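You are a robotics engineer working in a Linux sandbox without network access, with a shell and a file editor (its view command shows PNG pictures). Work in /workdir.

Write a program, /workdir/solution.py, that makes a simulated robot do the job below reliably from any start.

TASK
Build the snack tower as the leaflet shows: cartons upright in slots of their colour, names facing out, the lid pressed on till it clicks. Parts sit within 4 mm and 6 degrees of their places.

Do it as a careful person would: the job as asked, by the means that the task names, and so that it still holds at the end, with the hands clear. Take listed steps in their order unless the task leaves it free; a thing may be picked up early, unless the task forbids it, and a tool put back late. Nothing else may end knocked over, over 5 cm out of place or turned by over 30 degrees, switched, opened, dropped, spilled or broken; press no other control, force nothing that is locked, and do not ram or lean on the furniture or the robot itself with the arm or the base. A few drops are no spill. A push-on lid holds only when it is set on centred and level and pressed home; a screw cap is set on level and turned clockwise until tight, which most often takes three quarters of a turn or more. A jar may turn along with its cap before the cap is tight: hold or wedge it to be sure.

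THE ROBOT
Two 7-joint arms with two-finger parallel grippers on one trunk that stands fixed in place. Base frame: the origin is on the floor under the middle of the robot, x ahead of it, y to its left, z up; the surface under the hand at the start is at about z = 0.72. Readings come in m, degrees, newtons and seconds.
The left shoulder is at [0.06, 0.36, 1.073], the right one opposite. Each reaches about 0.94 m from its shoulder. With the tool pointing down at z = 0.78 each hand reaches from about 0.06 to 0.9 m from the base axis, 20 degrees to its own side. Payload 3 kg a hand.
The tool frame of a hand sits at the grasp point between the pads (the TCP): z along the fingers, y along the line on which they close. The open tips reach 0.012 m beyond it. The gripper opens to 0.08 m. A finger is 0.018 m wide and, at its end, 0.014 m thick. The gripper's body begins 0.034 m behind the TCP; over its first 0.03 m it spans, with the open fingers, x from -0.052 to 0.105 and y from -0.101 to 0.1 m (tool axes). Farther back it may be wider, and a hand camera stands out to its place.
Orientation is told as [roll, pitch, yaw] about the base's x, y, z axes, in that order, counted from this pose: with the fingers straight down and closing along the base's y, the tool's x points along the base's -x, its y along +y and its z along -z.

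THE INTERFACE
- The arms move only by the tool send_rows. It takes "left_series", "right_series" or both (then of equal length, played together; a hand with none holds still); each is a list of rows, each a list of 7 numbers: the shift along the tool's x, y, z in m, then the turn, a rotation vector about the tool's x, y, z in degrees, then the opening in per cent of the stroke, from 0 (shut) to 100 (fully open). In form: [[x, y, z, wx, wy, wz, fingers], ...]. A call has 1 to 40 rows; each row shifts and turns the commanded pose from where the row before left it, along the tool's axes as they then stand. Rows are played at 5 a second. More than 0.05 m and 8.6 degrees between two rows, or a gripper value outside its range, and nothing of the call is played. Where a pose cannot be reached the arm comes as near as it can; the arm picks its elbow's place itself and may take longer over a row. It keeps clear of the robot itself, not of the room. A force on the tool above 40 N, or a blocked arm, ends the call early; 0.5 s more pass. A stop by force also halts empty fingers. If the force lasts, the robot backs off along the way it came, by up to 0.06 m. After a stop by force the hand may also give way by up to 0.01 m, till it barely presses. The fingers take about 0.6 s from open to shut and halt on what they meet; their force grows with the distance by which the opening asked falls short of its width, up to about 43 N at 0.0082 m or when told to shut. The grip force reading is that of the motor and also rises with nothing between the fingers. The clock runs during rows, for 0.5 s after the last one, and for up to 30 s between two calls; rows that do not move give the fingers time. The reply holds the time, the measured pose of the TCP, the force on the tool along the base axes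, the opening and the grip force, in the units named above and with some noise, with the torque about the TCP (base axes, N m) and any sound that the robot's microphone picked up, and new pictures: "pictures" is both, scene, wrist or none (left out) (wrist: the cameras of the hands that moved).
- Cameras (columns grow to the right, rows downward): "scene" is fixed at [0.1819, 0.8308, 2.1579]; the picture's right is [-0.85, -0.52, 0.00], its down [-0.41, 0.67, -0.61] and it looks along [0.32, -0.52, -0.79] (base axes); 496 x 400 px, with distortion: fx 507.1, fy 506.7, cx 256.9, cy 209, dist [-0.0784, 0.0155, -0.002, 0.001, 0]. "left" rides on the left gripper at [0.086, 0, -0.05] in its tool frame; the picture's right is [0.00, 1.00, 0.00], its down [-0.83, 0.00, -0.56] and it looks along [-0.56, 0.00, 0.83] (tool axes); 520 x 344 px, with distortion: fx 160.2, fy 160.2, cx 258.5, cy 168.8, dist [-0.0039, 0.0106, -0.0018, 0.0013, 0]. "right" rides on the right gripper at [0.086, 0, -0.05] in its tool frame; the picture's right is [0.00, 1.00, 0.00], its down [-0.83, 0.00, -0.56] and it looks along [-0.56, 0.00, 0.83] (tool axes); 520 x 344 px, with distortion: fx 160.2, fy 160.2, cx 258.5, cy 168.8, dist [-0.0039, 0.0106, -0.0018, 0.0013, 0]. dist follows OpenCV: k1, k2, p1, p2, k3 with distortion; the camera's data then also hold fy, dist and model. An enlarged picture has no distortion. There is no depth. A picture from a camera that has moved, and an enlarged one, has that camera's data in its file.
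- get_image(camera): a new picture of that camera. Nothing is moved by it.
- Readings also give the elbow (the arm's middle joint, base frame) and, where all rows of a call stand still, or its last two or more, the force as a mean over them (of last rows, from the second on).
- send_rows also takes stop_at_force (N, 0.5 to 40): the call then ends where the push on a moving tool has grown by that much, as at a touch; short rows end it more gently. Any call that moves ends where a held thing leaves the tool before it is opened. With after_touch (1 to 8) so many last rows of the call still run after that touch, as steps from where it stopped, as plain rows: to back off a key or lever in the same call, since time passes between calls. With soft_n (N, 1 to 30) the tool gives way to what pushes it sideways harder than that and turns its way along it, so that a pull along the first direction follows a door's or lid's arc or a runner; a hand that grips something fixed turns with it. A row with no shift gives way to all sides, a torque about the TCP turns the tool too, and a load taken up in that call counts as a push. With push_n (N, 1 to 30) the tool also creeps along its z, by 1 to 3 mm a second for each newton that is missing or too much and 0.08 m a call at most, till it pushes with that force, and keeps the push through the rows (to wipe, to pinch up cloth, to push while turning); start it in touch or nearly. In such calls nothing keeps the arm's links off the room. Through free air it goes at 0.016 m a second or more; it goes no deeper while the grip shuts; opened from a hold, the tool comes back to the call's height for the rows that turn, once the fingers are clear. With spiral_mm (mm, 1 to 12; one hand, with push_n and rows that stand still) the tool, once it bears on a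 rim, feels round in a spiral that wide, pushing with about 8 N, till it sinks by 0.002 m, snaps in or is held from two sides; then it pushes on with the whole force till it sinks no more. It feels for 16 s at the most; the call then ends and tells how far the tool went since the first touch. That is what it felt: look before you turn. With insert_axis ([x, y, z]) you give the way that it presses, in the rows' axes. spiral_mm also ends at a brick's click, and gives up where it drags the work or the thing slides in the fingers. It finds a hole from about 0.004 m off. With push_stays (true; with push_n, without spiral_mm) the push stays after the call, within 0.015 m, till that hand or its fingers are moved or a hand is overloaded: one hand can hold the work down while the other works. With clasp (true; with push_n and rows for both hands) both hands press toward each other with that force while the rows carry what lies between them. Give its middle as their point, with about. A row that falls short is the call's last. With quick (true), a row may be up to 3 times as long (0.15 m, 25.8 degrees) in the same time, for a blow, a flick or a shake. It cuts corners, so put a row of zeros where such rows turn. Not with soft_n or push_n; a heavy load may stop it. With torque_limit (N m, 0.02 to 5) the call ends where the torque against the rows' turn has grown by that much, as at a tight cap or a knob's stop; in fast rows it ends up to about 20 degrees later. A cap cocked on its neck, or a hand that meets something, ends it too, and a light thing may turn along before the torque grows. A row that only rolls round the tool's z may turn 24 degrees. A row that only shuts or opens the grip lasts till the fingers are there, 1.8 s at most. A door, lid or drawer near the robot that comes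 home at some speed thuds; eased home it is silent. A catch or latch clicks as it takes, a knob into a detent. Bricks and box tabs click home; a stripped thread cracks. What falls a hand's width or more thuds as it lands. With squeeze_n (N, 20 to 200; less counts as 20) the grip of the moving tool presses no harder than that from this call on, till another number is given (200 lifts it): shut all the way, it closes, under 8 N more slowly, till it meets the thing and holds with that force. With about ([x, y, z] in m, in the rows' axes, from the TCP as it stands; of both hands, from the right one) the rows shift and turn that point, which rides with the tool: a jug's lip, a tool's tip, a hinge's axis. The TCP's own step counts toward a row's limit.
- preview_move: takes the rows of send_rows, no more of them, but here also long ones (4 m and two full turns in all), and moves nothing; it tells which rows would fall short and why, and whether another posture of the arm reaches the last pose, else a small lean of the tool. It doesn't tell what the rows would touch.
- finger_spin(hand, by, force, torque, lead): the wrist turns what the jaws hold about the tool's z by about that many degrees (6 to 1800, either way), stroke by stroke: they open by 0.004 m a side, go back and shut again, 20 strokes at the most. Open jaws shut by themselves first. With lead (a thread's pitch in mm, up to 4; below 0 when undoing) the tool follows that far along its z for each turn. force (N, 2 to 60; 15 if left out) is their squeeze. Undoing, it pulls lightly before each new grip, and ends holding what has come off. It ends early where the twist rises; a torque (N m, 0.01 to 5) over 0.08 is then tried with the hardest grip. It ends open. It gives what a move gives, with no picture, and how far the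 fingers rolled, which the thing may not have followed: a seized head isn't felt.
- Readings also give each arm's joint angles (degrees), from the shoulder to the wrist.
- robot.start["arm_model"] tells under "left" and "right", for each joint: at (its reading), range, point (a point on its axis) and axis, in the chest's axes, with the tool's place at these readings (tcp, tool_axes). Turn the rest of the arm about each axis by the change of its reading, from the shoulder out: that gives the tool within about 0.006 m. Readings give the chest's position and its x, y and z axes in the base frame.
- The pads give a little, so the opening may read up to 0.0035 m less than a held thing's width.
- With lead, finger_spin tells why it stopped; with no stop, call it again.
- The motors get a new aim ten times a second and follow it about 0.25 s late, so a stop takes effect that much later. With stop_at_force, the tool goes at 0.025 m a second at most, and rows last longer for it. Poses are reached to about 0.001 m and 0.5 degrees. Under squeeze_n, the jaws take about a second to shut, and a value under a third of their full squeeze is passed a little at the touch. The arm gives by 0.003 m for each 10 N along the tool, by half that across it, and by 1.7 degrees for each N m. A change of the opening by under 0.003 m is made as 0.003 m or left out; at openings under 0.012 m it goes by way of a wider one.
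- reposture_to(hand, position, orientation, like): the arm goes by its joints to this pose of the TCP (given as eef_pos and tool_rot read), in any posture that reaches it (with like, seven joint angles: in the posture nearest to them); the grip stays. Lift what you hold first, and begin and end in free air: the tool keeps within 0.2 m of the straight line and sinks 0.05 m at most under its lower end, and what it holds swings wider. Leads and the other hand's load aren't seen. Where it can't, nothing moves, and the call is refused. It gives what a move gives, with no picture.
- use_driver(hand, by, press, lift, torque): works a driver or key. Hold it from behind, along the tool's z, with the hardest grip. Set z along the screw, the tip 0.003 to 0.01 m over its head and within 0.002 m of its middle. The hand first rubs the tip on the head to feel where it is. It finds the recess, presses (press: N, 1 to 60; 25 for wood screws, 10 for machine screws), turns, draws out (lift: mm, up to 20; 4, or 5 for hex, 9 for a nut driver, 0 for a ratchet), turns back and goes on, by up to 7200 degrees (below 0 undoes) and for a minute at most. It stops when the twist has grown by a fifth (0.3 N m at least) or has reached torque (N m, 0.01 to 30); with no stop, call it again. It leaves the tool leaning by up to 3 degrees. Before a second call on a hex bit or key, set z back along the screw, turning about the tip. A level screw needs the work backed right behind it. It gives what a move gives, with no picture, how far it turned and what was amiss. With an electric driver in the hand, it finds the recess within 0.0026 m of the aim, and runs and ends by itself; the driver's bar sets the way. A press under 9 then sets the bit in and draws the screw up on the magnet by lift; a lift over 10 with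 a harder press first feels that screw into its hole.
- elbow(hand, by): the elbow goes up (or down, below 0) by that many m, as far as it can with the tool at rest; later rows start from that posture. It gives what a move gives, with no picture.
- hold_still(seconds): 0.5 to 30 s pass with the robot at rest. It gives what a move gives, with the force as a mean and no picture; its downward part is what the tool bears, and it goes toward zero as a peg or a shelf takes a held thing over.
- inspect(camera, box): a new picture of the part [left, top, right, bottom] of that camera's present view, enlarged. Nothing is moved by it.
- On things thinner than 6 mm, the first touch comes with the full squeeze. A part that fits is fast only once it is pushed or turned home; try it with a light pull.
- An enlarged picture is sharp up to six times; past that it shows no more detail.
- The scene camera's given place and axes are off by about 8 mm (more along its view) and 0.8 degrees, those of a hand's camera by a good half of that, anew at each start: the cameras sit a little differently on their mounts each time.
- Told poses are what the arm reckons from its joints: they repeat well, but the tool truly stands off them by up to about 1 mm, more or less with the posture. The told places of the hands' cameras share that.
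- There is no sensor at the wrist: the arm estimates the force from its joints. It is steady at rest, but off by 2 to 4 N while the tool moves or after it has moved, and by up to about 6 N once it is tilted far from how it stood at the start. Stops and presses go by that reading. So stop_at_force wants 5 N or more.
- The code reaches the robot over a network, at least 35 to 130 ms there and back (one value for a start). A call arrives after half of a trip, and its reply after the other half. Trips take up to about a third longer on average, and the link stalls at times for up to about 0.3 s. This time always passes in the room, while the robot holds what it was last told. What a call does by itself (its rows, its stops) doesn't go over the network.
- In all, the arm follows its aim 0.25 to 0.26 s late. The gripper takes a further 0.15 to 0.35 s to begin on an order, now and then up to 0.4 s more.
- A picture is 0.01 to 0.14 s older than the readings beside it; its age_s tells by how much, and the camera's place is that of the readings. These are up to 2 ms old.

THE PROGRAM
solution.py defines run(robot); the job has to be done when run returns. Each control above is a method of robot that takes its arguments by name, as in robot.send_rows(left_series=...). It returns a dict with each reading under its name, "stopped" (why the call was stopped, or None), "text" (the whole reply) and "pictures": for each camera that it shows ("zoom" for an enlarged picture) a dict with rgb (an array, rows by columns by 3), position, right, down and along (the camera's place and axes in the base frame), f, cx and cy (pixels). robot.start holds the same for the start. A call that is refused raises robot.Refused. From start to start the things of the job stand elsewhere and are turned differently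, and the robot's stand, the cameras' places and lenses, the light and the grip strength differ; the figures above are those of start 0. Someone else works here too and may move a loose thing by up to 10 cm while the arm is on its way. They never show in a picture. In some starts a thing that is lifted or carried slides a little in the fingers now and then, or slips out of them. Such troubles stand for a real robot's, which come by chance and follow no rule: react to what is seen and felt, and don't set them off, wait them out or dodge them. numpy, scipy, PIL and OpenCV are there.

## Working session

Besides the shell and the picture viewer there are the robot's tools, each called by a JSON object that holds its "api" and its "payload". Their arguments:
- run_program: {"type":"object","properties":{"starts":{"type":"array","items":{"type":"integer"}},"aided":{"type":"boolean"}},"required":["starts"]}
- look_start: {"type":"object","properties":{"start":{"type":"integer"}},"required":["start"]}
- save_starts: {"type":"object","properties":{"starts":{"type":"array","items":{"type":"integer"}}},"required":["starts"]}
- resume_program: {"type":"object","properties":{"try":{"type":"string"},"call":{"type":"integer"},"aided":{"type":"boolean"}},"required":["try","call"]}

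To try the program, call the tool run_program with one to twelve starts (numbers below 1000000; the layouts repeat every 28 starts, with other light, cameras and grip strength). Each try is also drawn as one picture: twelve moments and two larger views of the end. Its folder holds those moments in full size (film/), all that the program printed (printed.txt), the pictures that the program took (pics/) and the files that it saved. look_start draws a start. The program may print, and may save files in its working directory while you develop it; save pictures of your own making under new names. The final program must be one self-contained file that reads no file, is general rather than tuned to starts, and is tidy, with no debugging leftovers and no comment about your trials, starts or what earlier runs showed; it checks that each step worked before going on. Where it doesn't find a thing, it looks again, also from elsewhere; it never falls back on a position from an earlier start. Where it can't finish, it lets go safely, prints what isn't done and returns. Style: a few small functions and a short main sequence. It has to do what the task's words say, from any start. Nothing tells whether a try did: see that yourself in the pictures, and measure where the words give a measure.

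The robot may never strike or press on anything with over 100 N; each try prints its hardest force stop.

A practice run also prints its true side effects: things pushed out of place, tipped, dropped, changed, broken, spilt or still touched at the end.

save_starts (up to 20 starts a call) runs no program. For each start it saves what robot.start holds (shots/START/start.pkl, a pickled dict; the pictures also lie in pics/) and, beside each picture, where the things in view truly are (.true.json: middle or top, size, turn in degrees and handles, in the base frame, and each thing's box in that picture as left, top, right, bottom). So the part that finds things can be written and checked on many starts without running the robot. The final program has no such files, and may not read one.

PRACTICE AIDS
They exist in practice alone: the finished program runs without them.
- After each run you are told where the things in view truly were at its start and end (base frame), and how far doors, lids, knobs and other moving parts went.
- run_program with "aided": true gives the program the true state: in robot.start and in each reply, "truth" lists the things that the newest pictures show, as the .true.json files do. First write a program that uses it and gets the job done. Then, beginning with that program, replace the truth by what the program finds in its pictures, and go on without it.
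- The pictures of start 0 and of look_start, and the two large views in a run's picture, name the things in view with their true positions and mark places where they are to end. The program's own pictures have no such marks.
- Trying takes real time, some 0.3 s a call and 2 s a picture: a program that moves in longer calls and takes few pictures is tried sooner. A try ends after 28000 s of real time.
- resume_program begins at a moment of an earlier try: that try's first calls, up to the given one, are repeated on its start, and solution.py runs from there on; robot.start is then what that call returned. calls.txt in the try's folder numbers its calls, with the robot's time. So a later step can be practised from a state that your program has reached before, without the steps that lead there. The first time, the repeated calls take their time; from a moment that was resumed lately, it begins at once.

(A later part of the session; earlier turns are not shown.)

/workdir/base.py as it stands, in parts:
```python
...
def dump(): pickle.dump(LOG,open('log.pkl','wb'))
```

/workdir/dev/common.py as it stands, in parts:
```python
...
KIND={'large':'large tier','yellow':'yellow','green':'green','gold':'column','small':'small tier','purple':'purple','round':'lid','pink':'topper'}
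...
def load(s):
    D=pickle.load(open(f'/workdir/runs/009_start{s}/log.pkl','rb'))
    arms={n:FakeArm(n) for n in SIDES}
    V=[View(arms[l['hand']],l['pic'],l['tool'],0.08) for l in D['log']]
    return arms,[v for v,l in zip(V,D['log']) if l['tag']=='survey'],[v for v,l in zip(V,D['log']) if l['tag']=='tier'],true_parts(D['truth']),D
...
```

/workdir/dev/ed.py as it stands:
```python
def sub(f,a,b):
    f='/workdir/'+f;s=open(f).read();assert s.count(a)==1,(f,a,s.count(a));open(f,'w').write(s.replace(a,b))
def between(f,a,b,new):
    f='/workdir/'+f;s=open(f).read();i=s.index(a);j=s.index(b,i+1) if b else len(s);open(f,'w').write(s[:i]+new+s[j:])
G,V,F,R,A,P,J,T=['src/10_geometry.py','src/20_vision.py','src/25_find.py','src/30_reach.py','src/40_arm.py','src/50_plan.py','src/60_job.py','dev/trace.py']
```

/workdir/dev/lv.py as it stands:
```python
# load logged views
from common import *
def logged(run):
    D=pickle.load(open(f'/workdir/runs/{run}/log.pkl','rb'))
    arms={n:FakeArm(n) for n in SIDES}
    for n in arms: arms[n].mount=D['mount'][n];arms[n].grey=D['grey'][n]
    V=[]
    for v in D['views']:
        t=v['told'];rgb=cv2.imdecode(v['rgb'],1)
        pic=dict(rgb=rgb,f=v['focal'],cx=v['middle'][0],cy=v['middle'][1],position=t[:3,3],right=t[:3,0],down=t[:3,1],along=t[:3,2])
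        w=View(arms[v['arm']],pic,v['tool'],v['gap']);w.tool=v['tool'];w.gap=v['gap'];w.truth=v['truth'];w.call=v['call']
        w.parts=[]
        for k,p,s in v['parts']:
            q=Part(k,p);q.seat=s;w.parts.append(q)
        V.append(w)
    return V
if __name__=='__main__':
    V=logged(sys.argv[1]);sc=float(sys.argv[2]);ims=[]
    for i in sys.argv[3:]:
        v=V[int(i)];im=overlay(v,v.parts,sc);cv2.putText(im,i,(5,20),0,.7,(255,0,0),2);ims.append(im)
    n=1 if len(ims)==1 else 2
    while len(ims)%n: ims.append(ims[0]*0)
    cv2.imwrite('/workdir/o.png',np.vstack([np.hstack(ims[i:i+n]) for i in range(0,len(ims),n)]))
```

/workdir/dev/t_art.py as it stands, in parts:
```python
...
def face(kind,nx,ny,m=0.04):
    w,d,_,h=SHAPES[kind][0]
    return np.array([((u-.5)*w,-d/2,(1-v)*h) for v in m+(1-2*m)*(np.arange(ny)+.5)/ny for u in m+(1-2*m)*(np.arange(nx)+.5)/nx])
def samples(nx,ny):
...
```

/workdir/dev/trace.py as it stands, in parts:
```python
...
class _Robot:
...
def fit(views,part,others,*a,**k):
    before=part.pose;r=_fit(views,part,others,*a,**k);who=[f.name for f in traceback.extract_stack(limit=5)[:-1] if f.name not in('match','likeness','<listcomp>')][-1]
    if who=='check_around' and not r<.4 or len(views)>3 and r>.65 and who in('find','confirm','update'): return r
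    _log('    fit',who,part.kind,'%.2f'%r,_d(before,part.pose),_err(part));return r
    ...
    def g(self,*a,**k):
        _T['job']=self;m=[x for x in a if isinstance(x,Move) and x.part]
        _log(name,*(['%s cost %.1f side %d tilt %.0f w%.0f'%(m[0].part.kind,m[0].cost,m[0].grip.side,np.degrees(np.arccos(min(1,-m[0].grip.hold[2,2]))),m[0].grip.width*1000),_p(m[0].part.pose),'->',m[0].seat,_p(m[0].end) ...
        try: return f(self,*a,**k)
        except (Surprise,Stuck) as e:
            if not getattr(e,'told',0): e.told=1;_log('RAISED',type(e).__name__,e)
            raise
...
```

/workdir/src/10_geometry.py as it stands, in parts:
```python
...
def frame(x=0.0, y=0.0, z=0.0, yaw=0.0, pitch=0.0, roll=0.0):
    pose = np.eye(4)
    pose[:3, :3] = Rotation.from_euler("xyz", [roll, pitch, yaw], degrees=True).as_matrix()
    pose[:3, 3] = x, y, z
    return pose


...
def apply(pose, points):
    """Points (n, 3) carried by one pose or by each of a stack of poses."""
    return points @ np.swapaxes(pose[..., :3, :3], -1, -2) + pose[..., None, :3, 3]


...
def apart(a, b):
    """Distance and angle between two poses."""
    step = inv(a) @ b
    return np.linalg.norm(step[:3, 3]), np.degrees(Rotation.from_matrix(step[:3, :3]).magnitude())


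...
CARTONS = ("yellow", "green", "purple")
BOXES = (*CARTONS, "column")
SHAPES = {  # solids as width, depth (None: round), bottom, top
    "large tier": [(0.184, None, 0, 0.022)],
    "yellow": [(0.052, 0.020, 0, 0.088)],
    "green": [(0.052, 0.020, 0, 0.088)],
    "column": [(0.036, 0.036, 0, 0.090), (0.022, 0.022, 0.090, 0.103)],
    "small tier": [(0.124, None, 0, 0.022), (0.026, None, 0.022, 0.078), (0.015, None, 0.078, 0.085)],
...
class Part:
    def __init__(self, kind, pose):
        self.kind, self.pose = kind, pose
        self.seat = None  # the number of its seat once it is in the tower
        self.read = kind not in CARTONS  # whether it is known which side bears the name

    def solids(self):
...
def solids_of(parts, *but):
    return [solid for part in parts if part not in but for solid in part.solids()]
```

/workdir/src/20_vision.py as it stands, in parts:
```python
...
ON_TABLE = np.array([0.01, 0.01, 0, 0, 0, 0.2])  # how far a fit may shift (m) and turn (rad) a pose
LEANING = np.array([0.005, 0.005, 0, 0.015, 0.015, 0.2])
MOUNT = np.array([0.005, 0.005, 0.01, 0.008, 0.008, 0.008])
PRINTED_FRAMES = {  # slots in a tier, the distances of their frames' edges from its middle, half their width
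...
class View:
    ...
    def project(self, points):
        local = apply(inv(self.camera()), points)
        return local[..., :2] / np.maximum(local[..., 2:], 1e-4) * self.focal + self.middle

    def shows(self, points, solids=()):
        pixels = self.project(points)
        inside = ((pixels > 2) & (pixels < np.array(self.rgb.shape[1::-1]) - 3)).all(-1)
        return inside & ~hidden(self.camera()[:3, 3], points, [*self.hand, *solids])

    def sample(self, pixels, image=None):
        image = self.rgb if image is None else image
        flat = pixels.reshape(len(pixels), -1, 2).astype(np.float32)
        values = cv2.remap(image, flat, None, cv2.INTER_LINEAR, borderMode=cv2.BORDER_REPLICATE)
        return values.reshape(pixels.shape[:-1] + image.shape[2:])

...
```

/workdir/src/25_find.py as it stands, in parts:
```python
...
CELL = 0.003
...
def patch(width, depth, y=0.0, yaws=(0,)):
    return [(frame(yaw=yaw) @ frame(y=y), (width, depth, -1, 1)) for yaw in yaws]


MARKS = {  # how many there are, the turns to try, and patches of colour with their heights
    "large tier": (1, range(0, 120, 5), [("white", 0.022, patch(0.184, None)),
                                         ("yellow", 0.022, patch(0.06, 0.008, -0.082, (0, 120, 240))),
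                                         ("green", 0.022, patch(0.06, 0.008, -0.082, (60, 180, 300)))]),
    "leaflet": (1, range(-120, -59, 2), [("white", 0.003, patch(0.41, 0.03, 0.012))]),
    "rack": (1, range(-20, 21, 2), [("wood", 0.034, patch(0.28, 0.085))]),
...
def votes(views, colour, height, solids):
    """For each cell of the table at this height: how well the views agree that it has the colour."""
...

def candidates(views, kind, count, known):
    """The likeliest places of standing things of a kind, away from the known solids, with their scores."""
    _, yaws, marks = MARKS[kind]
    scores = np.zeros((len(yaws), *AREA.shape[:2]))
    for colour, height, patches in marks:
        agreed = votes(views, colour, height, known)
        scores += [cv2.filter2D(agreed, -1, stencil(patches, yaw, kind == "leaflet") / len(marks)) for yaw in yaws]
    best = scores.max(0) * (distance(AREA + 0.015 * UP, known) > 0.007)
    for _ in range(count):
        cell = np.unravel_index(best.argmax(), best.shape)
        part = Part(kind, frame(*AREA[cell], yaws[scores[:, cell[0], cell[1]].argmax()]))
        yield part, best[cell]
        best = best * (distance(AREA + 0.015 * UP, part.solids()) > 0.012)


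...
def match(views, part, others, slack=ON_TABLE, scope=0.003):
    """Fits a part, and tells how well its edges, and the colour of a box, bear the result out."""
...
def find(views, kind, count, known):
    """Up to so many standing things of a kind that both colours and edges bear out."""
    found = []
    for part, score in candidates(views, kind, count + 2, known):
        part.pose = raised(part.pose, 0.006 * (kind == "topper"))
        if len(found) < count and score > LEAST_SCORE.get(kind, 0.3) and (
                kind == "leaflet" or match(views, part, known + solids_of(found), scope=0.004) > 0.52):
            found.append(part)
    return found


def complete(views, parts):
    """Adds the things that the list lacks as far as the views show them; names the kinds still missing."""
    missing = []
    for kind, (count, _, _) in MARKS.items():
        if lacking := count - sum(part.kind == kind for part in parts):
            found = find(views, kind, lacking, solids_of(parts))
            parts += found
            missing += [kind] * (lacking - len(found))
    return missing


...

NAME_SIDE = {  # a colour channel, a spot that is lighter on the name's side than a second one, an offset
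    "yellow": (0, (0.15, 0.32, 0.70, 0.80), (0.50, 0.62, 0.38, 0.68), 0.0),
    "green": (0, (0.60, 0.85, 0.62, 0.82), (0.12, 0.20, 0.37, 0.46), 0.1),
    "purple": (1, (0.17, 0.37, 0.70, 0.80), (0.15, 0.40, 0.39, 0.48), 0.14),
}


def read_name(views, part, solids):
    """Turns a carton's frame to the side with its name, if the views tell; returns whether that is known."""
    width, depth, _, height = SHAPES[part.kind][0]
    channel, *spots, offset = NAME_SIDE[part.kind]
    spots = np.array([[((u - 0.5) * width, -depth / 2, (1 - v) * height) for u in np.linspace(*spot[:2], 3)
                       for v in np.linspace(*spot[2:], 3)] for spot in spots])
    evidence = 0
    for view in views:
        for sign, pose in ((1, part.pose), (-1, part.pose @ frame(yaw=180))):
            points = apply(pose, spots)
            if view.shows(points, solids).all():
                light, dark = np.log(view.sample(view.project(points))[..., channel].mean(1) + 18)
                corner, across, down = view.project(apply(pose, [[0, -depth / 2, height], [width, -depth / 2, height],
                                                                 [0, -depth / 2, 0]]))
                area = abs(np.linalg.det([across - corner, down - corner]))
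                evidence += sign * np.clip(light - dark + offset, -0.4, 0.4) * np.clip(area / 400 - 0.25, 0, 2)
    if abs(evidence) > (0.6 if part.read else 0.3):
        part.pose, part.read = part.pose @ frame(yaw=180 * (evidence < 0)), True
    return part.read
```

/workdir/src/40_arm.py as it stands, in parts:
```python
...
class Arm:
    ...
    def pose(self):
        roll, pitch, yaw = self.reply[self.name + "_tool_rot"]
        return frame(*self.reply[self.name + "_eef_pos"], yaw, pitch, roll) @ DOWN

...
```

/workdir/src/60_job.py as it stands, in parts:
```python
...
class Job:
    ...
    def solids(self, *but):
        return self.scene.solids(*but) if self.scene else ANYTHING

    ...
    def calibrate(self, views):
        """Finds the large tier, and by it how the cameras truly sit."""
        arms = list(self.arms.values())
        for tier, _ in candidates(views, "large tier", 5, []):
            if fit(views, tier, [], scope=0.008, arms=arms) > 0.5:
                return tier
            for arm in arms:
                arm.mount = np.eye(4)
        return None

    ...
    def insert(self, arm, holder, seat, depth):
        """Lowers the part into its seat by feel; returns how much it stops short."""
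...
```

```bash
cd /workdir/dev && export OMP_NUM_THREADS=1 && cat > fallen_data.py <<'E'
from lv import *
def cases():
    for run,idx in(('022_start0',range(21,29)),('022_start3',range(21,29)),('022_start12',range(21,29)),('022_start10',range(21,29)),('025_start32',None),('021_start29',None)):
        V=logged(run)
        if idx is None: idx=range(len(V)-24,len(V)-16)
        W=[V[i] for i in idx]
        T={}
        for v in W:
            for t in v.truth:
                if t['name'].split()[0] in KIND and (t.get('tilt') or 0)>5: T[t['name'],tuple(t['centre'])]=t
        yield run,V,W,list(T.values())
if __name__=='__main__':
    ims=[]
    for run,V,W,T in cases():
        print(run,len(V),[(v.arm.name[0],round(v.tool[2,3],2)) for v in W],[(t['name'].split()[0],t['centre'],t['tilt']) for t in T])
        for v in W:
            b=cv2.cvtColor(cv2.GaussianBlur(v.rgb/np.float32(v.arm.grey),(0,0),.6),cv2.COLOR_RGB2HSV)
            v.masks['any']=np.float32((b[...,1]>.15)|(b[...,2]>1.35))
        m=votes(W,'any',.015,solids_of(W[-1].parts))
        im=cv2.cvtColor(np.uint8(m*255),cv2.COLOR_GRAY2BGR)
        for t in T: cv2.circle(im,(int((t['centre'][1]+.72)/CELL),int((t['centre'][0]-.3)/CELL)),2,(0,0,255),-1)
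        ims.append(im[30:240,60:400])
    cv2.imwrite('/workdir/o.png',np.vstack([np.hstack(ims[:3]),np.hstack(ims[3:])]))
E
python3 fallen_data.py
```

```text
022_start0 37 [('r', np.float64(1.04)), ('r', np.float64(1.04)), ('r', np.float64(1.04)), ('r', np.float64(1.04)), ('l', np.float64(1.04)), ('l', np.float64(1.04)), ('l', np.float64(1.04)), ('l', np.float64(1.04))] [('green', [0.65, 0.144, 0.753], 53), ('gold', [0.667, 0.007, 0.738], 90), ('purple', [0.624, 0.174, 0.739], 90), ('pink', [0.698, -0.346, 0.791], 90)]
022_start3 41 [('r', np.float64(1.04)), ('r', np.float64(1.04)), ('r', np.float64(1.04)), ('r', np.float64(1.04)), ('l', np.float64(1.04)), ('l', np.float64(1.04)), ('l', np.float64(1.04)), ('l', np.float64(1.04))] [('green', [0.665, 0.053, 0.73], 90), ('yellow', [0.647, -0.156, 0.73], 90), ('gold', [0.525, -0.164, 0.738], 90), ('purple', [0.854, -0.265, 0.739], 90), ('purple', [0.751, -0.243, 0.728], 90), ('pink', [0.599, -0.397, 0.749], 90)]
022_start12 41 [('r', np.float64(1.04)), ('r', np.float64(1.04)), ('r', np.float64(1.04)), ('r', np.float64(1.04)), ('l', np.float64(1.04)), ('l', np.float64(1.04)), ('l', np.float64(1.04)), ('l', np.float64(1.04))] [('yellow', [0.487, -0.234, 0.739], 90), ('green', [0.715, 0.239, 0.739], 81), ('gold', [0.704, 0.076, 0.76], 90), ('purple', [0.647, 0.222, 0.728], 90), ('purple', [0.773, -0.195, 0.728], 90), ('purple', [0.54, -0.273, 0.728], 90)]
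022_start10 31 [('r', np.float64(1.1)), ('r', np.float64(1.1)), ('r', np.float64(1.1)), ('r', np.float64(1.1)), ('l', np.float64(1.04)), ('l', np.float64(1.04)), ('l', np.float64(1.04)), ('l', np.float64(1.04))] [('yellow', [0.632, 0.129, 0.73], 90)]
025_start32 39 [('l', np.float64(1.04)), ('l', np.float64(1.04)), ('l', np.float64(1.04)), ('l', np.float64(1.04)), ('r', np.float64(1.04)), ('r', np.float64(1.04)), ('r', np.float64(1.04)), ('r', np.float64(1.04))] [('yellow', [0.662, 0.207, 0.746], 90)]
021_start29 129 [('r', np.float64(1.04)), ('r', np.float64(1.04)), ('r', np.float64(1.04)), ('r', np.float64(1.04)), ('l', np.float64(1.04)), ('l', np.float64(1.04)), ('l', np.float64(1.04)), ('l', np.float64(1.04))] [('purple', [0.8, -0.316, 0.728], 90)]
```

View /workdir/o.png

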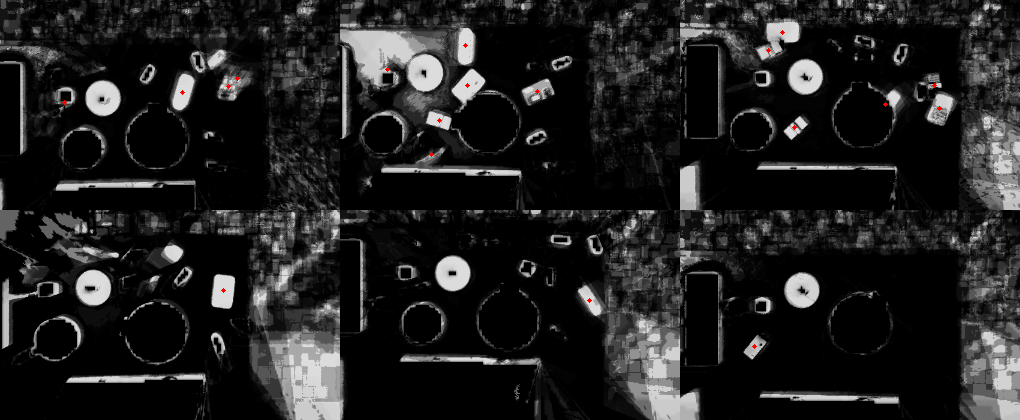

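```bash
cd /workdir/dev && export OMP_NUM_THREADS=1 && cat > t_fallen.py <<'E'
from fallen_data import *
import common
FREE=np.array([0.008,0.008,0.006,0.15,0.15,0.15])
def spots(views,yaws,marks,count,known):
    common.MARKS['tmp']=(1,yaws,marks);common.SHAPES['tmp']=[(0.04,None,0,.05)]
    return [(p.pose,s) for p,s in candidates(views,'tmp',count,known)]
def fit_mid(views,part,known,slack,scope):
    h=SHAPES[part.kind][0][3]/2 if part.kind!='topper' else .07
    return fit(views,part,known,slack,scope,frame(*apply(part.pose,np.array([[0,0,h]]))[0]))
def fallen(views,kind,known):
    width,depth,_,height=SHAPES[kind][0];colour=MARKS[kind][2][0][0];out=[]
    for turn,across,thick in((0,width,depth),(90,depth,width))[:1+(width!=depth)]:
        for spot,s in spots(views,range(0,180,10),[(c,thick*.6,patch(across,height)) for c in(colour,'any')],2,known):
            for lean,flip,yaw in product((0,15,35),(0,180),(-10,0,10)):
                if flip and not lean and kind!='column': continue
                P=spot@frame(z=thick/2*np.cos(np.radians(lean))+np.sin(np.radians(lean))*height/2,yaw=flip+yaw,roll=90-lean)@frame(yaw=turn)@frame(z=-height/2)
                p=Part(kind,P);sh=fit_mid(views,p,known,FREE,.008);sh=fit_mid(views,p,known,FREE/2,.003)
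                out.append((np.nan_to_num(sh),s,turn,lean,p))
    return sorted(out,key=lambda o:-o[0])
if __name__=='__main__':
  for run,V,W,T in cases():
    for v in W:
        b=cv2.cvtColor(cv2.GaussianBlur(v.rgb/np.float32(v.arm.grey),(0,0),.6),cv2.COLOR_RGB2HSV)
        v.masks['any']=np.float32((b[...,1]>.15)|(b[...,2]>1.35))
    known=solids_of(W[-1].parts)
    for k in sorted({KIND[t['name'].split()[0]] for t in T}-{'topper'}):
        t0=time.time();R=fallen(W,k,known);print(run,k,'%.0fs'%(time.time()-t0),[(t['centre'],t['tilt']) for t in T if KIND[t['name'].split()[0]]==k])
        shown=[]
        for sh,s,turn,lean,p in R:
            c=apply(p.pose,np.array([[0,0,SHAPES[k][-1][3]/2]]))[0]
            if any(apart(p.pose,q.pose)[0]<.003 for q in shown): continue
            shown.append(p)
            e=min([c-t['centre'] for t in T if KIND[t['name'].split()[0]]==k],key=np.linalg.norm)
            print('    %.2f s%.2f turn%d lean%d tilt %.0f err'%(sh,s,turn,lean,np.degrees(np.arccos(p.pose[2,2]))),(e*1000).round())
            if len(shown)>2: break
E
python3 t_fallen.py
```

```text
022_start0 column 12s [([0.667, 0.007, 0.738], 90)]
    0.89 s0.47 turn0 lean0 tilt 90 err [-1. -1. -1.]
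    0.78 s0.47 turn0 lean0 tilt 91 err [-12.   3.  -1.]
    0.54 s0.33 turn0 lean0 tilt 79 err [-100.   93.    2.]
022_start0 green 20s [([0.65, 0.144, 0.753], 53)]
    0.88 s0.31 turn0 lean35 tilt 52 err [ 0. -1. -1.]
    0.71 s0.31 turn0 lean35 tilt 55 err [ 1.  6. -6.]
    0.64 s0.29 turn0 lean15 tilt 89 err [  12. -129.   -8.]
022_start0 purple 19s [([0.624, 0.174, 0.739], 90)]
    0.64 s0.24 turn0 lean15 tilt 89 err [  47. -170.    8.]
    0.63 s0.23 turn0 lean15 tilt 91 err [  27. -164.    8.]
    0.59 s0.24 turn0 lean15 tilt 89 err [  54. -172.    8.]
022_start3 column 13s [([0.525, -0.164, 0.738], 90)]
    0.93 s0.37 turn0 lean0 tilt 90 err [-0. -0. -1.]
    0.79 s0.37 turn0 lean0 tilt 91 err [12. -1. -1.]
    0.58 s0.46 turn0 lean0 tilt 99 err [117.   8.  -9.]
022_start3 green 22s [([0.665, 0.053, 0.73], 90)]
    0.96 s0.46 turn0 lean15 tilt 90 err [ 0.  0. -2.]
    0.96 s0.46 turn0 lean15 tilt 90 err [ 1. -0. -2.]
    0.93 s0.28 turn0 lean15 tilt 90 err [ -18. -210.   -1.]
022_start3 purple 18s [([0.854, -0.265, 0.739], 90), ([0.751, -0.243, 0.728], 90)]
    0.97 s0.36 turn0 lean35 tilt 90 err [-0. -1. -1.]
    0.96 s0.36 turn0 lean0 tilt 90 err [-0. -0. -1.]
    0.89 s0.46 turn90 lean15 tilt 88 err [ 0. -1. -1.]
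022_start3 yellow 21s [([0.647, -0.156, 0.73], 90)]
    0.93 s0.47 turn0 lean15 tilt 90 err [ 0. -1. -1.]
    0.71 s0.46 turn0 lean15 tilt 88 err [-116.   -2.   13.]
    0.70 s0.47 turn0 lean15 tilt 76 err [ 0. -1.  8.]
022_start12 column 16s [([0.704, 0.076, 0.76], 90)]
    0.68 s0.36 turn0 lean15 tilt 68 err [-233. -278.   -5.]
    0.67 s0.36 turn0 lean35 tilt 46 err [-227. -284.    3.]
    0.67 s0.36 turn0 lean35 tilt 62 err [-228. -280.    2.]
022_start12 green 23s [([0.715, 0.239, 0.739], 81)]
    0.92 s0.31 turn0 lean15 tilt 80 err [ 1.  1. -0.]
    0.86 s0.31 turn0 lean0 tilt 95 err [-3.  0. -8.]
    0.84 s0.31 turn0 lean0 tilt 92 err [-0.  0. -9.]
022_start12 purple 20s [([0.647, 0.222, 0.728], 90), ([0.773, -0.195, 0.728], 90), ([0.54, -0.273, 0.728], 90)]
    0.97 s0.35 turn0 lean0 tilt 90 err [-1.  1. -1.]
    0.92 s0.27 turn0 lean0 tilt 90 err [-1.  1. -1.]
    0.91 s0.27 turn0 lean15 tilt 89 err [-1.  1. -1.]
022_start12 yellow 20s [([0.487, -0.234, 0.739], 90)]
    0.90 s0.48 turn0 lean15 tilt 89 err [-1.  0. -2.]
    0.86 s0.36 turn0 lean15 tilt 74 err [-20.  19.  -4.]
    0.77 s0.36 turn0 lean15 tilt 77 err [-22.  28.  -4.]
022_start10 yellow 22s [([0.632, 0.129, 0.73], 90)]
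    0.93 s0.55 turn0 lean15 tilt 92 err [ 1. -0.  0.]
    0.93 s0.55 turn0 lean0 tilt 89 err [ 1. -0. -0.]
    0.72 s0.55 turn0 lean35 tilt 65 err [ 2. -5. 15.]
025_start32 yellow 25s [([0.662, 0.207, 0.746], 90)]
    0.87 s0.44 turn90 lean15 tilt 91 err [-1.  1. -1.]
    0.86 s0.44 turn90 lean15 tilt 90 err [-1.  1. -1.]
    0.60 s0.28 turn90 lean0 tilt 95 err [22. 20. -3.]
021_start29 purple 20s [([0.8, -0.316, 0.728], 90)]
    0.94 s0.27 turn0 lean0 tilt 89 err [ 0. -0. -0.]
    0.93 s0.27 turn0 lean15 tilt 91 err [-0. -0. -0.]
    0.67 s0.27 turn0 lean35 tilt 63 err [ 2.  1. 17.]
```

```bash
cd /workdir/dev && export OMP_NUM_THREADS=1 && cat > t_print0.py <<'E'
# collect face samples (16x5 cells, 2x3 points each) with truth
from t_art import *
import t_art
t_art.RUNS+= '025_start28 025_start30 025_start31 025_start33 025_start34 025_start36 025_start37 025_start39 025_start40 025_start41'.split()
D=[]
for r,n,v,p,P,S in samples(1,1):
    for b in (0,1):
        Q=P@frame(yaw=180*b);X=apply(Q,face(p.kind,15,32,0.03));sh=v.shows(X,S)
        if sh.mean()>.3:
            U=v.project(X);area=cv2.contourArea(cv2.convexHull(np.float32(U)))
            q=Part(p.kind,Q);q.read=False
            NS=NAME_SIDE[p.kind];width,depth,_,height=SHAPES[p.kind][0]
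            sp=np.array([[((u-.5)*width,-depth/2,(1-w)*height) for u in np.linspace(*s[:2],3) for w in np.linspace(*s[2:],3)] for s in NS[1:3]])
            pts=apply(Q,sp);old=np.nan
            if v.shows(pts,S).all():
                l,d=np.log(v.sample(v.project(pts))[...,NS[0]].mean(1)+18);old=np.clip(l-d+NS[3],-.4,.4)*np.clip(area/400-.25,0,2)
            D.append(dict(run=r,n=n,kind=p.kind,b=b,rgb=np.float32(v.sample(U)).reshape(32,15,3),seen=sh.reshape(32,15),area=area,grey=v.arm.grey,old=old,id=tuple(P[:2,3].round(2))))
pickle.dump(D,open('prints.pkl','wb'));print(len(D))
E
time python3 t_print0.py
```

```text
2786
real	0m52.934s
user	0m52.232s
sys	0m0.504s
```

```bash
cd /workdir/dev && export OMP_NUM_THREADS=1 && cat > t_print1.py <<'E'
import pickle,numpy as np
D=pickle.load(open('prints.pkl','rb'))
def cells(a): return a.reshape(16,2,5,3).mean((1,3))
for name,f in dict(meanlog=lambda c:np.log(c+18).mean(-1),minlog=lambda c:np.log(c+18).min(-1),logmean=lambda c:np.log(c.mean(-1)+18)).items():
  print(name)
  for kind in('yellow','green','purple'):
    S=[d for d in D if d['kind']==kind]
    for d in S: d['g']=cells(f(d['rgb']));d['s']=cells(d['seen']*1.)==1
    def flat(g,s):
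        # remove mean and vertical slope
        v=np.repeat(np.linspace(-1,1,16),5).reshape(16,5)[s];A=np.c_[np.ones(len(v)),v];x=g[s];x=x-A@np.linalg.lstsq(A,x,rcond=None)[0];return x/np.linalg.norm(x)
    T=[np.mean([(d['g']-d['g'].mean())/d['g'].std() for d in S if d['b']==b and d['s'].all() and d['area']>700],0) for b in(0,1)]
    T=[np.round((t-t.min())/np.ptp(t)*9) for t in T]
    for lo,hi in((100,200),(200,400),(400,1000),(1000,1e9)):
        R=[]
        for d in S:
            if lo<d['area']<=hi and d['s'].mean()>.6:
                c=lambda t:flat(d['g'],d['s'])@flat(t,d['s'])
                b=d['b'];R.append((c(T[b]),c(T[b])-c(T[1-b]),c(T[b])-max(c(T[0][::-1,::-1]),c(T[1][::-1,::-1])),d['old']*(1-2*b)))
        R=np.array(R);o=R[:,3][np.isfinite(R[:,3])]
        print('  %-6s %4d n%3d corr p1 %.2f med %.2f | side min %.2f p5 %.2f med %.2f | updown min %.2f p5 %.2f | old n%d min %.2f med %.2f'%(kind,lo,len(R),np.percentile(R[:,0],1),np.median(R[:,0]),R[:,1].min(),np.percentile(R[:,1],5),np.median(R[:,1]),R[:,2].min(),np.percentile(R[:,2],5),len(o),o.min(),np.median(o)))
E
python3 t_print1.py
```

```text
meanlog
  yellow  100 n 14 corr p1 -0.16 med 0.36 | side min -0.22 p5 -0.20 med 0.29 | updown min -0.82 p5 -0.69 | old n14 min -0.03 med 0.02
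  yellow  200 n 39 corr p1 -0.17 med 0.46 | side min -0.19 p5 -0.08 med 0.42 | updown min -0.77 p5 -0.56 | old n38 min -0.08 med 0.08
  yellow  400 n 95 corr p1 0.16 med 0.83 | side min 0.09 p5 0.18 med 0.70 | updown min -0.41 p5 -0.26 | old n87 min -0.02 med 0.41
  yellow 1000 n135 corr p1 0.29 med 0.87 | side min -0.21 p5 0.15 med 0.72 | updown min 0.07 p5 0.25 | old n128 min 0.23 med 0.65
  green   100 n 28 corr p1 0.00 med 0.73 | side min -0.43 p5 -0.24 med 0.56 | updown min -0.71 p5 -0.08 | old n27 min -0.09 med 0.03
  green   200 n 82 corr p1 0.30 med 0.85 | side min -0.41 p5 0.34 med 0.63 | updown min -0.14 p5 -0.00 | old n72 min -0.01 med 0.19
  green   400 n154 corr p1 0.26 med 0.94 | side min -0.47 p5 0.38 med 0.65 | updown min -0.49 p5 0.13 | old n142 min -0.11 med 0.51
  green  1000 n317 corr p1 0.43 med 0.96 | side min -0.21 p5 0.45 med 0.63 | updown min -0.21 p5 0.26 | old n290 min -0.06 med 0.80
  purple  100 n125 corr p1 -0.22 med 0.55 | side min -0.49 p5 -0.14 med 0.94 | updown min -0.56 p5 -0.14 | old n120 min -0.02 med 0.01
  purple  200 n253 corr p1 -0.04 med 0.80 | side min -0.82 p5 0.28 med 1.24 | updown min -1.00 p5 -0.06 | old n234 min -0.04 med 0.11
  purple  400 n403 corr p1 0.11 med 0.87 | side min -0.52 p5 0.52 med 1.29 | updown min -0.17 p5 -0.01 | old n370 min -0.12 med 0.33
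  purple 1000 n416 corr p1 0.24 med 0.90 | side min -0.40 p5 0.86 med 1.29 | updown min -0.33 p5 0.02 | old n391 min 0.04 med 0.66
minlog
  yellow  100 n 14 corr p1 -0.10 med 0.31 | side min -0.39 p5 -0.38 med 0.08 | updown min -0.72 p5 -0.51 | old n14 min -0.03 med 0.02
  yellow  200 n 39 corr p1 -0.14 med 0.48 | side min -0.41 p5 -0.33 med 0.32 | updown min -0.67 p5 -0.50 | old n38 min -0.08 med 0.08
  yellow  400 n 95 corr p1 0.04 med 0.88 | side min -0.27 p5 -0.04 med 0.58 | updown min -0.61 p5 -0.28 | old n87 min -0.02 med 0.41
  yellow 1000 n135 corr p1 0.52 med 0.93 | side min -0.16 p5 0.24 med 0.64 | updown min 0.08 p5 0.23 | old n128 min 0.23 med 0.65
  green   100 n 28 corr p1 -0.01 med 0.72 | side min -0.41 p5 -0.22 med 0.54 | updown min -0.72 p5 -0.10 | old n27 min -0.09 med 0.03
  green   200 n 82 corr p1 0.24 med 0.83 | side min -0.39 p5 0.32 med 0.66 | updown min -0.16 p5 -0.05 | old n72 min -0.01 med 0.19
  green   400 n154 corr p1 0.23 med 0.94 | side min -0.51 p5 0.34 med 0.69 | updown min -0.60 p5 0.15 | old n142 min -0.11 med 0.51
  green  1000 n317 corr p1 0.37 med 0.95 | side min -0.25 p5 0.47 med 0.66 | updown min -0.28 p5 0.26 | old n290 min -0.06 med 0.80
  purple  100 n125 corr p1 -0.19 med 0.55 | side min -0.43 p5 -0.06 med 0.93 | updown min -0.46 p5 -0.10 | old n120 min -0.02 med 0.01
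  purple  200 n253 corr p1 -0.01 med 0.79 | side min -0.83 p5 0.26 med 1.23 | updown min -1.01 p5 -0.03 | old n234 min -0.04 med 0.11
  purple  400 n403 corr p1 0.09 med 0.87 | side min -0.51 p5 0.50 med 1.29 | updown min -0.22 p5 -0.01 | old n370 min -0.12 med 0.33
  purple 1000 n416 corr p1 0.21 med 0.90 | side min -0.33 p5 0.91 med 1.30 | updown min -0.22 p5 0.02 | old n391 min 0.04 med 0.66
logmean
  yellow  100 n 14 corr p1 -0.11 med 0.44 | side min -0.11 p5 -0.01 med 0.59 | updown min -0.70 p5 -0.57 | old n14 min -0.03 med 0.02
  yellow  200 n 39 corr p1 -0.07 med 0.58 | side min -0.03 p5 0.01 med 0.70 | updown min -0.65 p5 -0.48 | old n38 min -0.08 med 0.08
  yellow  400 n 95 corr p1 0.30 med 0.87 | side min 0.20 p5 0.42 med 0.97 | updown min -0.18 p5 -0.06 | old n87 min -0.02 med 0.41
  yellow 1000 n135 corr p1 0.42 med 0.90 | side min 0.03 p5 0.46 med 0.96 | updown min 0.02 p5 0.23 | old n128 min 0.23 med 0.65
  green   100 n 28 corr p1 -0.01 med 0.72 | side min -0.42 p5 -0.23 med 0.54 | updown min -0.71 p5 -0.07 | old n27 min -0.09 med 0.03
  green   200 n 82 corr p1 0.32 med 0.85 | side min -0.39 p5 0.32 med 0.63 | updown min -0.13 p5 0.02 | old n72 min -0.01 med 0.19
  green   400 n154 corr p1 0.27 med 0.94 | side min -0.43 p5 0.37 med 0.65 | updown min -0.45 p5 0.14 | old n142 min -0.11 med 0.51
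  green  1000 n317 corr p1 0.45 med 0.96 | side min -0.17 p5 0.45 med 0.62 | updown min -0.18 p5 0.26 | old n290 min -0.06 med 0.80
  purple  100 n125 corr p1 -0.23 med 0.56 | side min -0.50 p5 -0.14 med 0.95 | updown min -0.56 p5 -0.15 | old n120 min -0.02 med 0.01
  purple  200 n253 corr p1 -0.04 med 0.79 | side min -0.82 p5 0.28 med 1.24 | updown min -1.00 p5 -0.07 | old n234 min -0.04 med 0.11
  purple  400 n403 corr p1 0.11 med 0.87 | side min -0.50 p5 0.53 med 1.30 | updown min -0.18 p5 -0.02 | old n370 min -0.12 med 0.33
  purple 1000 n416 corr p1 0.25 med 0.90 | side min -0.40 p5 0.86 med 1.29 | updown min -0.34 p5 0.01 | old n391 min 0.04 med 0.66
```

```bash
cd /workdir/dev && export OMP_NUM_THREADS=1 && cat > t_print2.py <<'E'
import pickle,numpy as np,itertools
D=pickle.load(open('prints.pkl','rb'))
for kind in('yellow','green','purple'):
    S=[[d for d in D if d['kind']==kind and d['b']==b and d['area']>1200 and d['seen'].all()] for b in(0,1)]
    A=[np.array([d['rgb'] for d in s]) for s in S];out=[]
    for ch in range(3):
        for v0,h,u0,w in itertools.product(range(1,30),(2,3,4,6),range(0,14),(2,3,4,5)):
            if v0+h>31 or u0+w>15: continue
            e=[np.log(a[:,v0:v0+h,u0:u0+w,ch].mean((1,2))+18)-np.log(a[:,::-1,::-1][:,v0:v0+h,u0:u0+w,ch].mean((1,2))+18) for a in A]
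            out.append((min(np.percentile(x,10) for x in e),ch,[round(.03+.94*x,2) for x in((u0+.5)/15,(u0+w-.5)/15,(v0+.5)/32,(v0+h-.5)/32)],[np.percentile(x,[0,10,50]).round(2).tolist() for x in e]))
    print(kind,len(S[0]),len(S[1]))
    for o in sorted(out,key=lambda o:-o[0])[:4]: print('  %.2f'%o[0],*o[1:])
E
python3 t_print2.py
```

```text
yellow 39 31
  0.69 2 [0.12, 0.19, 0.16, 0.22] [[0.37, 0.71, 1.02], [0.52, 0.69, 1.12]]
  0.66 2 [0.12, 0.25, 0.16, 0.19] [[0.41, 0.67, 0.94], [0.42, 0.66, 1.1]]
  0.65 2 [0.12, 0.19, 0.19, 0.22] [[0.23, 0.65, 1.05], [0.62, 0.84, 1.26]]
  0.64 2 [0.12, 0.19, 0.13, 0.22] [[0.35, 0.64, 0.94], [0.47, 0.66, 1.05]]
green 69 79
  0.22 0 [0.31, 0.37, 0.46, 0.49] [[-0.52, 0.22, 0.55], [0.53, 0.63, 0.82]]
  0.17 0 [0.44, 0.5, 0.13, 0.16] [[-0.47, 0.17, 0.26], [0.06, 0.26, 0.7]]
  0.17 0 [0.44, 0.5, 0.13, 0.22] [[-0.1, 0.17, 0.23], [0.05, 0.24, 0.7]]
  0.16 0 [0.44, 0.5, 0.13, 0.19] [[-0.23, 0.16, 0.25], [0.06, 0.23, 0.7]]
purple 110 87
  0.20 0 [0.88, 0.94, 0.07, 0.1] [[0.07, 0.21, 0.38], [-0.02, 0.2, 0.33]]
  0.19 0 [0.69, 0.88, 0.07, 0.1] [[0.08, 0.2, 0.38], [0.06, 0.19, 0.34]]
  0.19 0 [0.75, 0.81, 0.07, 0.1] [[0.05, 0.19, 0.38], [0.06, 0.19, 0.35]]
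  0.19 0 [0.81, 0.94, 0.07, 0.1] [[0.06, 0.21, 0.39], [0.0, 0.19, 0.33]]
```

```bash
cd /workdir/dev && export OMP_NUM_THREADS=1 && cat > t_print3.py <<'E'
import pickle,numpy as np,itertools
D=pickle.load(open('prints.pkl','rb'))
for kind in('yellow','green','purple'):
    S=[[d for d in D if d['kind']==kind and d['b']==b and d['area']>1500 and d['seen'].all()] for b in(0,1)]
    A=[np.array([d['rgb'] for d in s]) for s in S];out=[]
    R=[(v0,h,u0,w) for v0,h,u0,w in itertools.product(range(1,30),(2,3,4),range(1,14),(2,3,4)) if v0+h<=31 and u0+w<=14]
    f=lambda r:[round(.03+.94*x,2) for x in((r[2]+.5)/15,(r[2]+r[3]-.5)/15,(r[0]+.5)/32,(r[0]+r[1]-.5)/32)]
    mid=np.array([r[0]+r[1]/2 for r in R])
    for ch in range(3):
        E=[np.array([np.log(a[:,v0:v0+h,u0:u0+w,ch].mean((1,2))+18)-np.log(a[:,::-1,::-1][:,v0:v0+h,u0:u0+w,ch].mean((1,2))+18) for v0,h,u0,w in R]) for a in A]
        for i,r in enumerate(R):
            j=np.nonzero(abs(mid-mid[i])<=4)[0];e=[x[i]-x[j] for x in E];q=np.minimum(*[x.mean(1)-2.5*x.std(1) for x in e]);k=q.argmax()
            out.append((q[k],ch,f(r),f(R[j[k]]),[np.percentile(x[k],[0,10,50]).round(2).tolist() for x in e]))
    print(kind,len(S[0]),len(S[1]))
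    for o in sorted(out,key=lambda o:-o[0])[:4]: print('  %.2f'%o[0],*o[1:])
E
python3 t_print3.py
```

```text
yellow 30 26
  0.86 2 [0.12, 0.19, 0.19, 0.22] [0.69, 0.75, 0.22, 0.28] [[0.82, 1.57, 1.93], [1.16, 1.43, 2.02]]
  0.86 2 [0.25, 0.31, 0.72, 0.78] [0.81, 0.88, 0.78, 0.81] [[0.82, 1.57, 1.93], [1.16, 1.43, 2.02]]
  0.85 2 [0.25, 0.31, 0.75, 0.78] [0.81, 0.88, 0.78, 0.81] [[0.87, 1.57, 1.99], [1.16, 1.4, 1.97]]
  0.84 2 [0.25, 0.31, 0.72, 0.75] [0.81, 0.88, 0.78, 0.81] [[0.8, 1.55, 1.9], [1.16, 1.41, 1.98]]
green 57 64
  0.21 0 [0.37, 0.5, 0.19, 0.25] [0.81, 0.88, 0.31, 0.37] [[0.01, 0.56, 0.85], [-0.01, 0.64, 0.99]]
  0.21 0 [0.12, 0.19, 0.63, 0.69] [0.5, 0.63, 0.75, 0.81] [[0.01, 0.56, 0.85], [-0.01, 0.64, 0.99]]
  0.21 0 [0.37, 0.5, 0.19, 0.22] [0.81, 0.88, 0.31, 0.34] [[0.14, 0.59, 0.89], [0.11, 0.71, 1.11]]
  0.21 0 [0.12, 0.19, 0.66, 0.69] [0.5, 0.63, 0.78, 0.81] [[0.14, 0.59, 0.89], [0.11, 0.71, 1.11]]
purple 74 53
  0.11 1 [0.25, 0.31, 0.4, 0.46] [0.12, 0.19, 0.49, 0.57] [[0.17, 0.29, 0.41], [0.11, 0.17, 0.23]]
  0.11 1 [0.81, 0.88, 0.43, 0.51] [0.69, 0.75, 0.54, 0.6] [[0.17, 0.29, 0.41], [0.11, 0.17, 0.23]]
  0.11 1 [0.81, 0.88, 0.46, 0.51] [0.69, 0.75, 0.54, 0.6] [[0.13, 0.24, 0.33], [0.1, 0.16, 0.22]]
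  0.11 1 [0.81, 0.88, 0.4, 0.46] [0.69, 0.75, 0.51, 0.57] [[0.18, 0.3, 0.4], [0.08, 0.16, 0.22]]
```

```bash
cd /workdir/dev && export OMP_NUM_THREADS=1 && cat > t_fallen2.py <<'E'
from t_fallen import *
from t_art import face
out=[]
for run,V,W,T in cases():
    if run not in('022_start0','022_start3','022_start12'): continue
    for v in W:
        b=cv2.cvtColor(cv2.GaussianBlur(v.rgb/np.float32(v.arm.grey),(0,0),.6),cv2.COLOR_RGB2HSV)
        v.masks['any']=np.float32((b[...,1]>.15)|(b[...,2]>1.35))
    known=solids_of(W[-1].parts)
    for k in sorted({KIND[t['name'].split()[0]] for t in T}&set(CARTONS)):
        got=[]
        for sh,s,turn,lean,p in fallen(W,k,known):
            c=apply(p.pose,np.array([[0,0,SHAPES[k][-1][3]/2]]))[0]
            if sh>.8 and all(np.linalg.norm(c-g)>.02 for g in got) and min(np.linalg.norm(c-t['centre']) for t in T if KIND[t['name'].split()[0]]==k)<.004:
                got.append(c);out.append((run,k,p.pose))
pickle.dump(out,open('fallen_found.pkl','wb'))
E
python3 t_fallen2.py; cat > t_fallen3.py <<'E'
from t_fallen import *
from t_art import face
C={};ims=[]
for run,k,P in pickle.load(open('fallen_found.pkl','rb')):
    V=C.get(run) or C.setdefault(run,logged(run));best=None
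    for i in range(29,len(V)):
        v=V[i]
        for b in(0,1):
            p=Part(k,P@frame(yaw=180*b));X=apply(p.pose,face(k,6,10,0));S=solids_of(v.parts)
            if v.shows(X,S+p.solids()).all():
                a=cv2.contourArea(cv2.convexHull(np.float32(v.project(X))))
                if not best or a>best[0]: best=a,v,p,i
    if best:
        a,v,p,i=best;sh=fit_mid([v],p,S,FREE/4,.002);im=np.uint8(v.sample(v.project(apply(p.pose,face(k,130,220,0)))).reshape(220,130,3)[...,::-1]).copy()
        print(run,k,i,int(a),round(sh,2));ims.append(im)
cv2.imwrite('/workdir/o.png',np.hstack(ims))
E
python3 t_fallen3.py
```

```text
022_start0 green 30 23964 0.96
022_start3 green 31 475 0.86
022_start3 purple 39 224 0.97
022_start3 purple 36 22136 1.0
022_start3 yellow 32 67922 0.99
022_start12 green 35 4098 0.87
022_start12 purple 38 39377 1.0
022_start12 purple 40 40106 0.92
```

View /workdir/o.png

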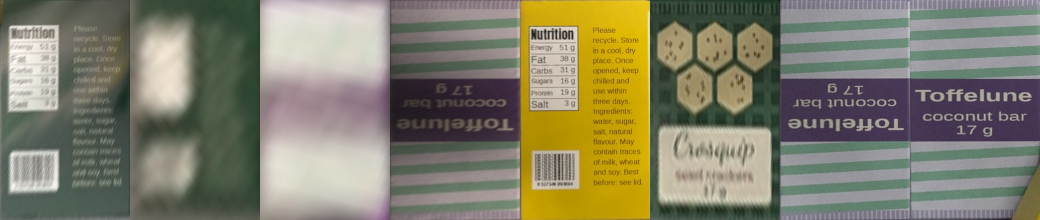

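```bash
cd /workdir && rm -rf src_v2 && cp -r src src_v2 && export OMP_NUM_THREADS=1 && python3 - <<'E'
import sys;sys.path.insert(0,'dev')
from ed import *
sub(G,'''        self.read = kind not in CARTONS  # whether it is known which side bears the name
''','''        self.read = kind not in CARTONS  # whether its print has told which way round it is

    def fallen(self):
        return self.pose[2, 2] < 0.9
''')
sub(V,'''MOUNT = np''','''TUMBLED = np.array([0.008, 0.008, 0.008, 0.15, 0.15, 0.15])
MOUNT = np''')
sub(F,'''def candidates(views, kind, count, known):
    """The likeliest places of standing things of a kind, away from the known solids, with their scores."""
    _, yaws, marks = MARKS[kind]
''','''def candidates(views, kind, count, known, yaws, marks):
    """The likeliest places of things with these marks, away from the known solids, with their scores."""
''')
sub(F,'candidates(views, kind, count + 2, known):','candidates(views, kind, count + 2, known, *MARKS[kind][1:]):')
sub(J,'candidates(views, "large tier", 5, []):','candidates(views, "large tier", 5, [], *MARKS["large tier"][1:]):')
sub(F,'''def complete(views''','''def rests(kind):
    """The ways in which a part may lie: its turn about its axis, the patch that it covers, and how high that is."""
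    width, depth, _, height = SHAPES[kind][0]
    if kind == "topper":
        return [(0, patch(0.056, None), top) for top in (0.005, 0.03)]
    return [(0, patch(width, height), depth), (90, patch(depth, height), width)]


def laid(kind, place, turn, top, lean=0):
    """The pose of a part that lies, or leans, with its middle over the place."""
    middle, sunk = (0.078, 0.0025) if kind == "topper" else (SHAPES[kind][0][3] / 2, top / 2)
    return place @ frame(z=top - sunk + middle * np.sin(np.radians(lean)), roll=90 - lean) @ frame(z=-middle, yaw=turn)


def find_fallen(views, kind, known):
    """A list of the one lying or leaning part of a kind that the views bear out best, if they do."""
    best, found = 0.75, []
    for turn, covered, top in rests(kind):
        marks = [(colour, 0.8 * top, covered) for colour in (MARKS[kind][2][0][0], "white")]
        for spot, _ in candidates(views, kind, 3, known, range(0, 180, 10), marks):
            for lean, yaw in product((0, 12, 25, 40), range(0, 360, 180 if kind in BOXES else 20)):
                part = Part(kind, laid(kind, spot.pose @ frame(yaw=yaw), turn, top, lean))
                slack = TUMBLED if lean else ON_TABLE
                if fit(views, part, known, slack, 0.008) > 0.6:
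                    if (share := match(views, part, known, slack) - 0.05 * (lean > 0)) > best:
                        best, found = share, [part]
    return found


def complete(views''')
between(F,'NAME_SIDE = {',None,'''NAME_SIDE = {  # a colour channel, a spot that is lighter on the name's side than a second one, an offset
    "yellow": (0, (0.15, 0.32, 0.70, 0.80), (0.50, 0.62, 0.38, 0.68), 0.0),
    "green": (0, (0.60, 0.85, 0.62, 0.82), (0.12, 0.20, 0.37, 0.46), 0.1),
    "purple": (1, (0.17, 0.37, 0.70, 0.80), (0.15, 0.40, 0.39, 0.48), 0.14),
}
TOP_END = {  # the like for either side when it is the right way up
    "yellow": (2, (0.12, 0.25, 0.17, 0.23), (0.75, 0.88, 0.77, 0.83), 0.0),
    "green": (0, (0.28, 0.38, 0.445, 0.48), (0.62, 0.72, 0.52, 0.555), 0.0),
    "purple": (1, (0.1, 0.32, 0.41, 0.445), (0.68, 0.9, 0.555, 0.59), 0.0),
}


def contrasts(views, part, solids, channel, first, second, offset):
    """For a carton's front and back: how surely the views show the first spot lighter than the second."""
    width, depth, _, height = SHAPES[part.kind][0]
    spots = np.array([[((u - 0.5) * width, -depth / 2, (1 - v) * height) for u in np.linspace(*spot[:2], 6)
                       for v in np.linspace(*spot[2:], 4)] for spot in (first, second)])
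    corners = np.array([[0, -depth / 2, height], [width, -depth / 2, height], [0, -depth / 2, 0]])
    evidence = np.zeros(2)
    for view, back in product(views, (0, 1)):
        pose = part.pose @ frame(yaw=180 * back)
        if view.shows(apply(pose, spots), solids).all():
            light, dark = np.log(view.sample(view.project(apply(pose, spots)))[..., channel].mean(1) + 18)
            area = abs(np.linalg.det(np.diff(view.project(apply(pose, corners)), axis=0)))
            evidence[back] += np.clip(light - dark + offset, -0.4, 0.4) * np.clip(area / 400 - 0.25, 0, 2)
    return evidence


def read_print(views, part, solids):
    """Turns a carton's frame toward its name, or a fallen one's toward its top; tells whether that is known."""
    if part.fallen():
        evidence = contrasts(views, part, solids, *TOP_END[part.kind]).sum()
        flip = frame(z=SHAPES[part.kind][0][3], pitch=180)
    else:
        evidence = contrasts(views, part, solids, *NAME_SIDE[part.kind]) @ [1, -1]
        flip = frame(yaw=180)
    if abs(evidence) > (0.6 if part.read else 0.3):
        part.pose, part.read = part.pose @ flip if evidence < 0 else part.pose, True
    return part.read


''')
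E
cd dev && cat > t_fallen4.py <<'E'
from fallen_data import *
from t_art import face
import common
_m=common.match;LAST=[]
def m(*a,**k):
    r=_m(*a,**k);LAST.append((r,a[1]));return r
common.match=m
for run,V,W,T in cases():
    parts=list(W[-1].parts)
    if run.startswith('022'): parts=[p for p in parts if p.kind!='stand' or 1]
    for t in sorted(T,key=lambda t:-t['size'][1]):
        k=KIND[t['name'].split()[0]];t0=time.time();LAST.clear();F=find_fallen(W,k,solids_of(parts));parts+=F
        s='%s %s %.0fs best %.2f'%(run,k,time.time()-t0,max([r for r,_ in LAST],default=0))
        for p in F:
            c=apply(p.pose,np.array([[0,0,SHAPES[k][-1][3]/2 if k!='topper' else .0545]]))[0]
            e=min([c-t['centre'] for t in T if KIND[t['name'].split()[0]]==k],key=np.linalg.norm)
            s+=' tilt %.0f err %s'%(np.degrees(np.arccos(p.pose[2,2])),(e*1000).round())
            if k in CARTONS:
                s+=' top:'+' '.join('%d:%.2f'%(i,x) for i,x in [(i,contrasts([V[i]],p,solids_of(parts),*TOP_END[k]).sum()) for i in range(29,len(V))] if abs(x)>.01)[:110] if run.startswith('022') else ''
        print(s)
E
python3 t_fallen4.py
```

```text
022_start0 column 10s best 0.89 tilt 90 err [-1. -1.  0.]
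022_start0 green 8s best 0.71
022_start0 purple 7s best 0.00
022_start0 topper 43s best 0.63
022_start3 column 11s best 0.93 tilt 90 err [-0.  0.  0.]
022_start3 green 10s best 0.96 tilt 90 err [ 0. -0.  0.] top:29:-0.80 30:-0.80 31:-0.38 33:-0.17 37:-0.29
022_start3 yellow 9s best 0.94 tilt 90 err [ 0. -0.  0.] top:29:-0.77 31:-0.80 32:-0.80 33:-0.80 37:-0.80 39:-0.24
022_start3 purple 11s best 0.91 tilt 90 err [ 0. -0.  0.] top:35:-0.80 36:-0.80 37:-0.80
022_start3 purple 9s best 0.87 tilt 90 err [ 7. 24. -1.] top:31:-0.12 33:-0.14 37:-0.01 38:0.07 39:-0.04
022_start3 topper 56s best 0.65
022_start12 column 11s best 0.27
022_start12 yellow 12s best 0.91 tilt 90 err [ 614. -311.    7.] top:
022_start12 green 9s best 0.03
022_start12 purple 10s best 0.96 tilt 90 err [-1.  1.  0.] top:33:-0.08 37:0.80 38:0.80 39:0.05
022_start12 purple 8s best 0.09
022_start12 purple 8s best 0.09
022_start10 yellow 10s best 0.94 tilt 90 err [ 1. -0.  0.] top:29:-0.80 30:-0.76
025_start32 yellow 11s best 0.86 tilt 90 err [-0.  0.  0.]
021_start29 purple 9s best 0.75
```

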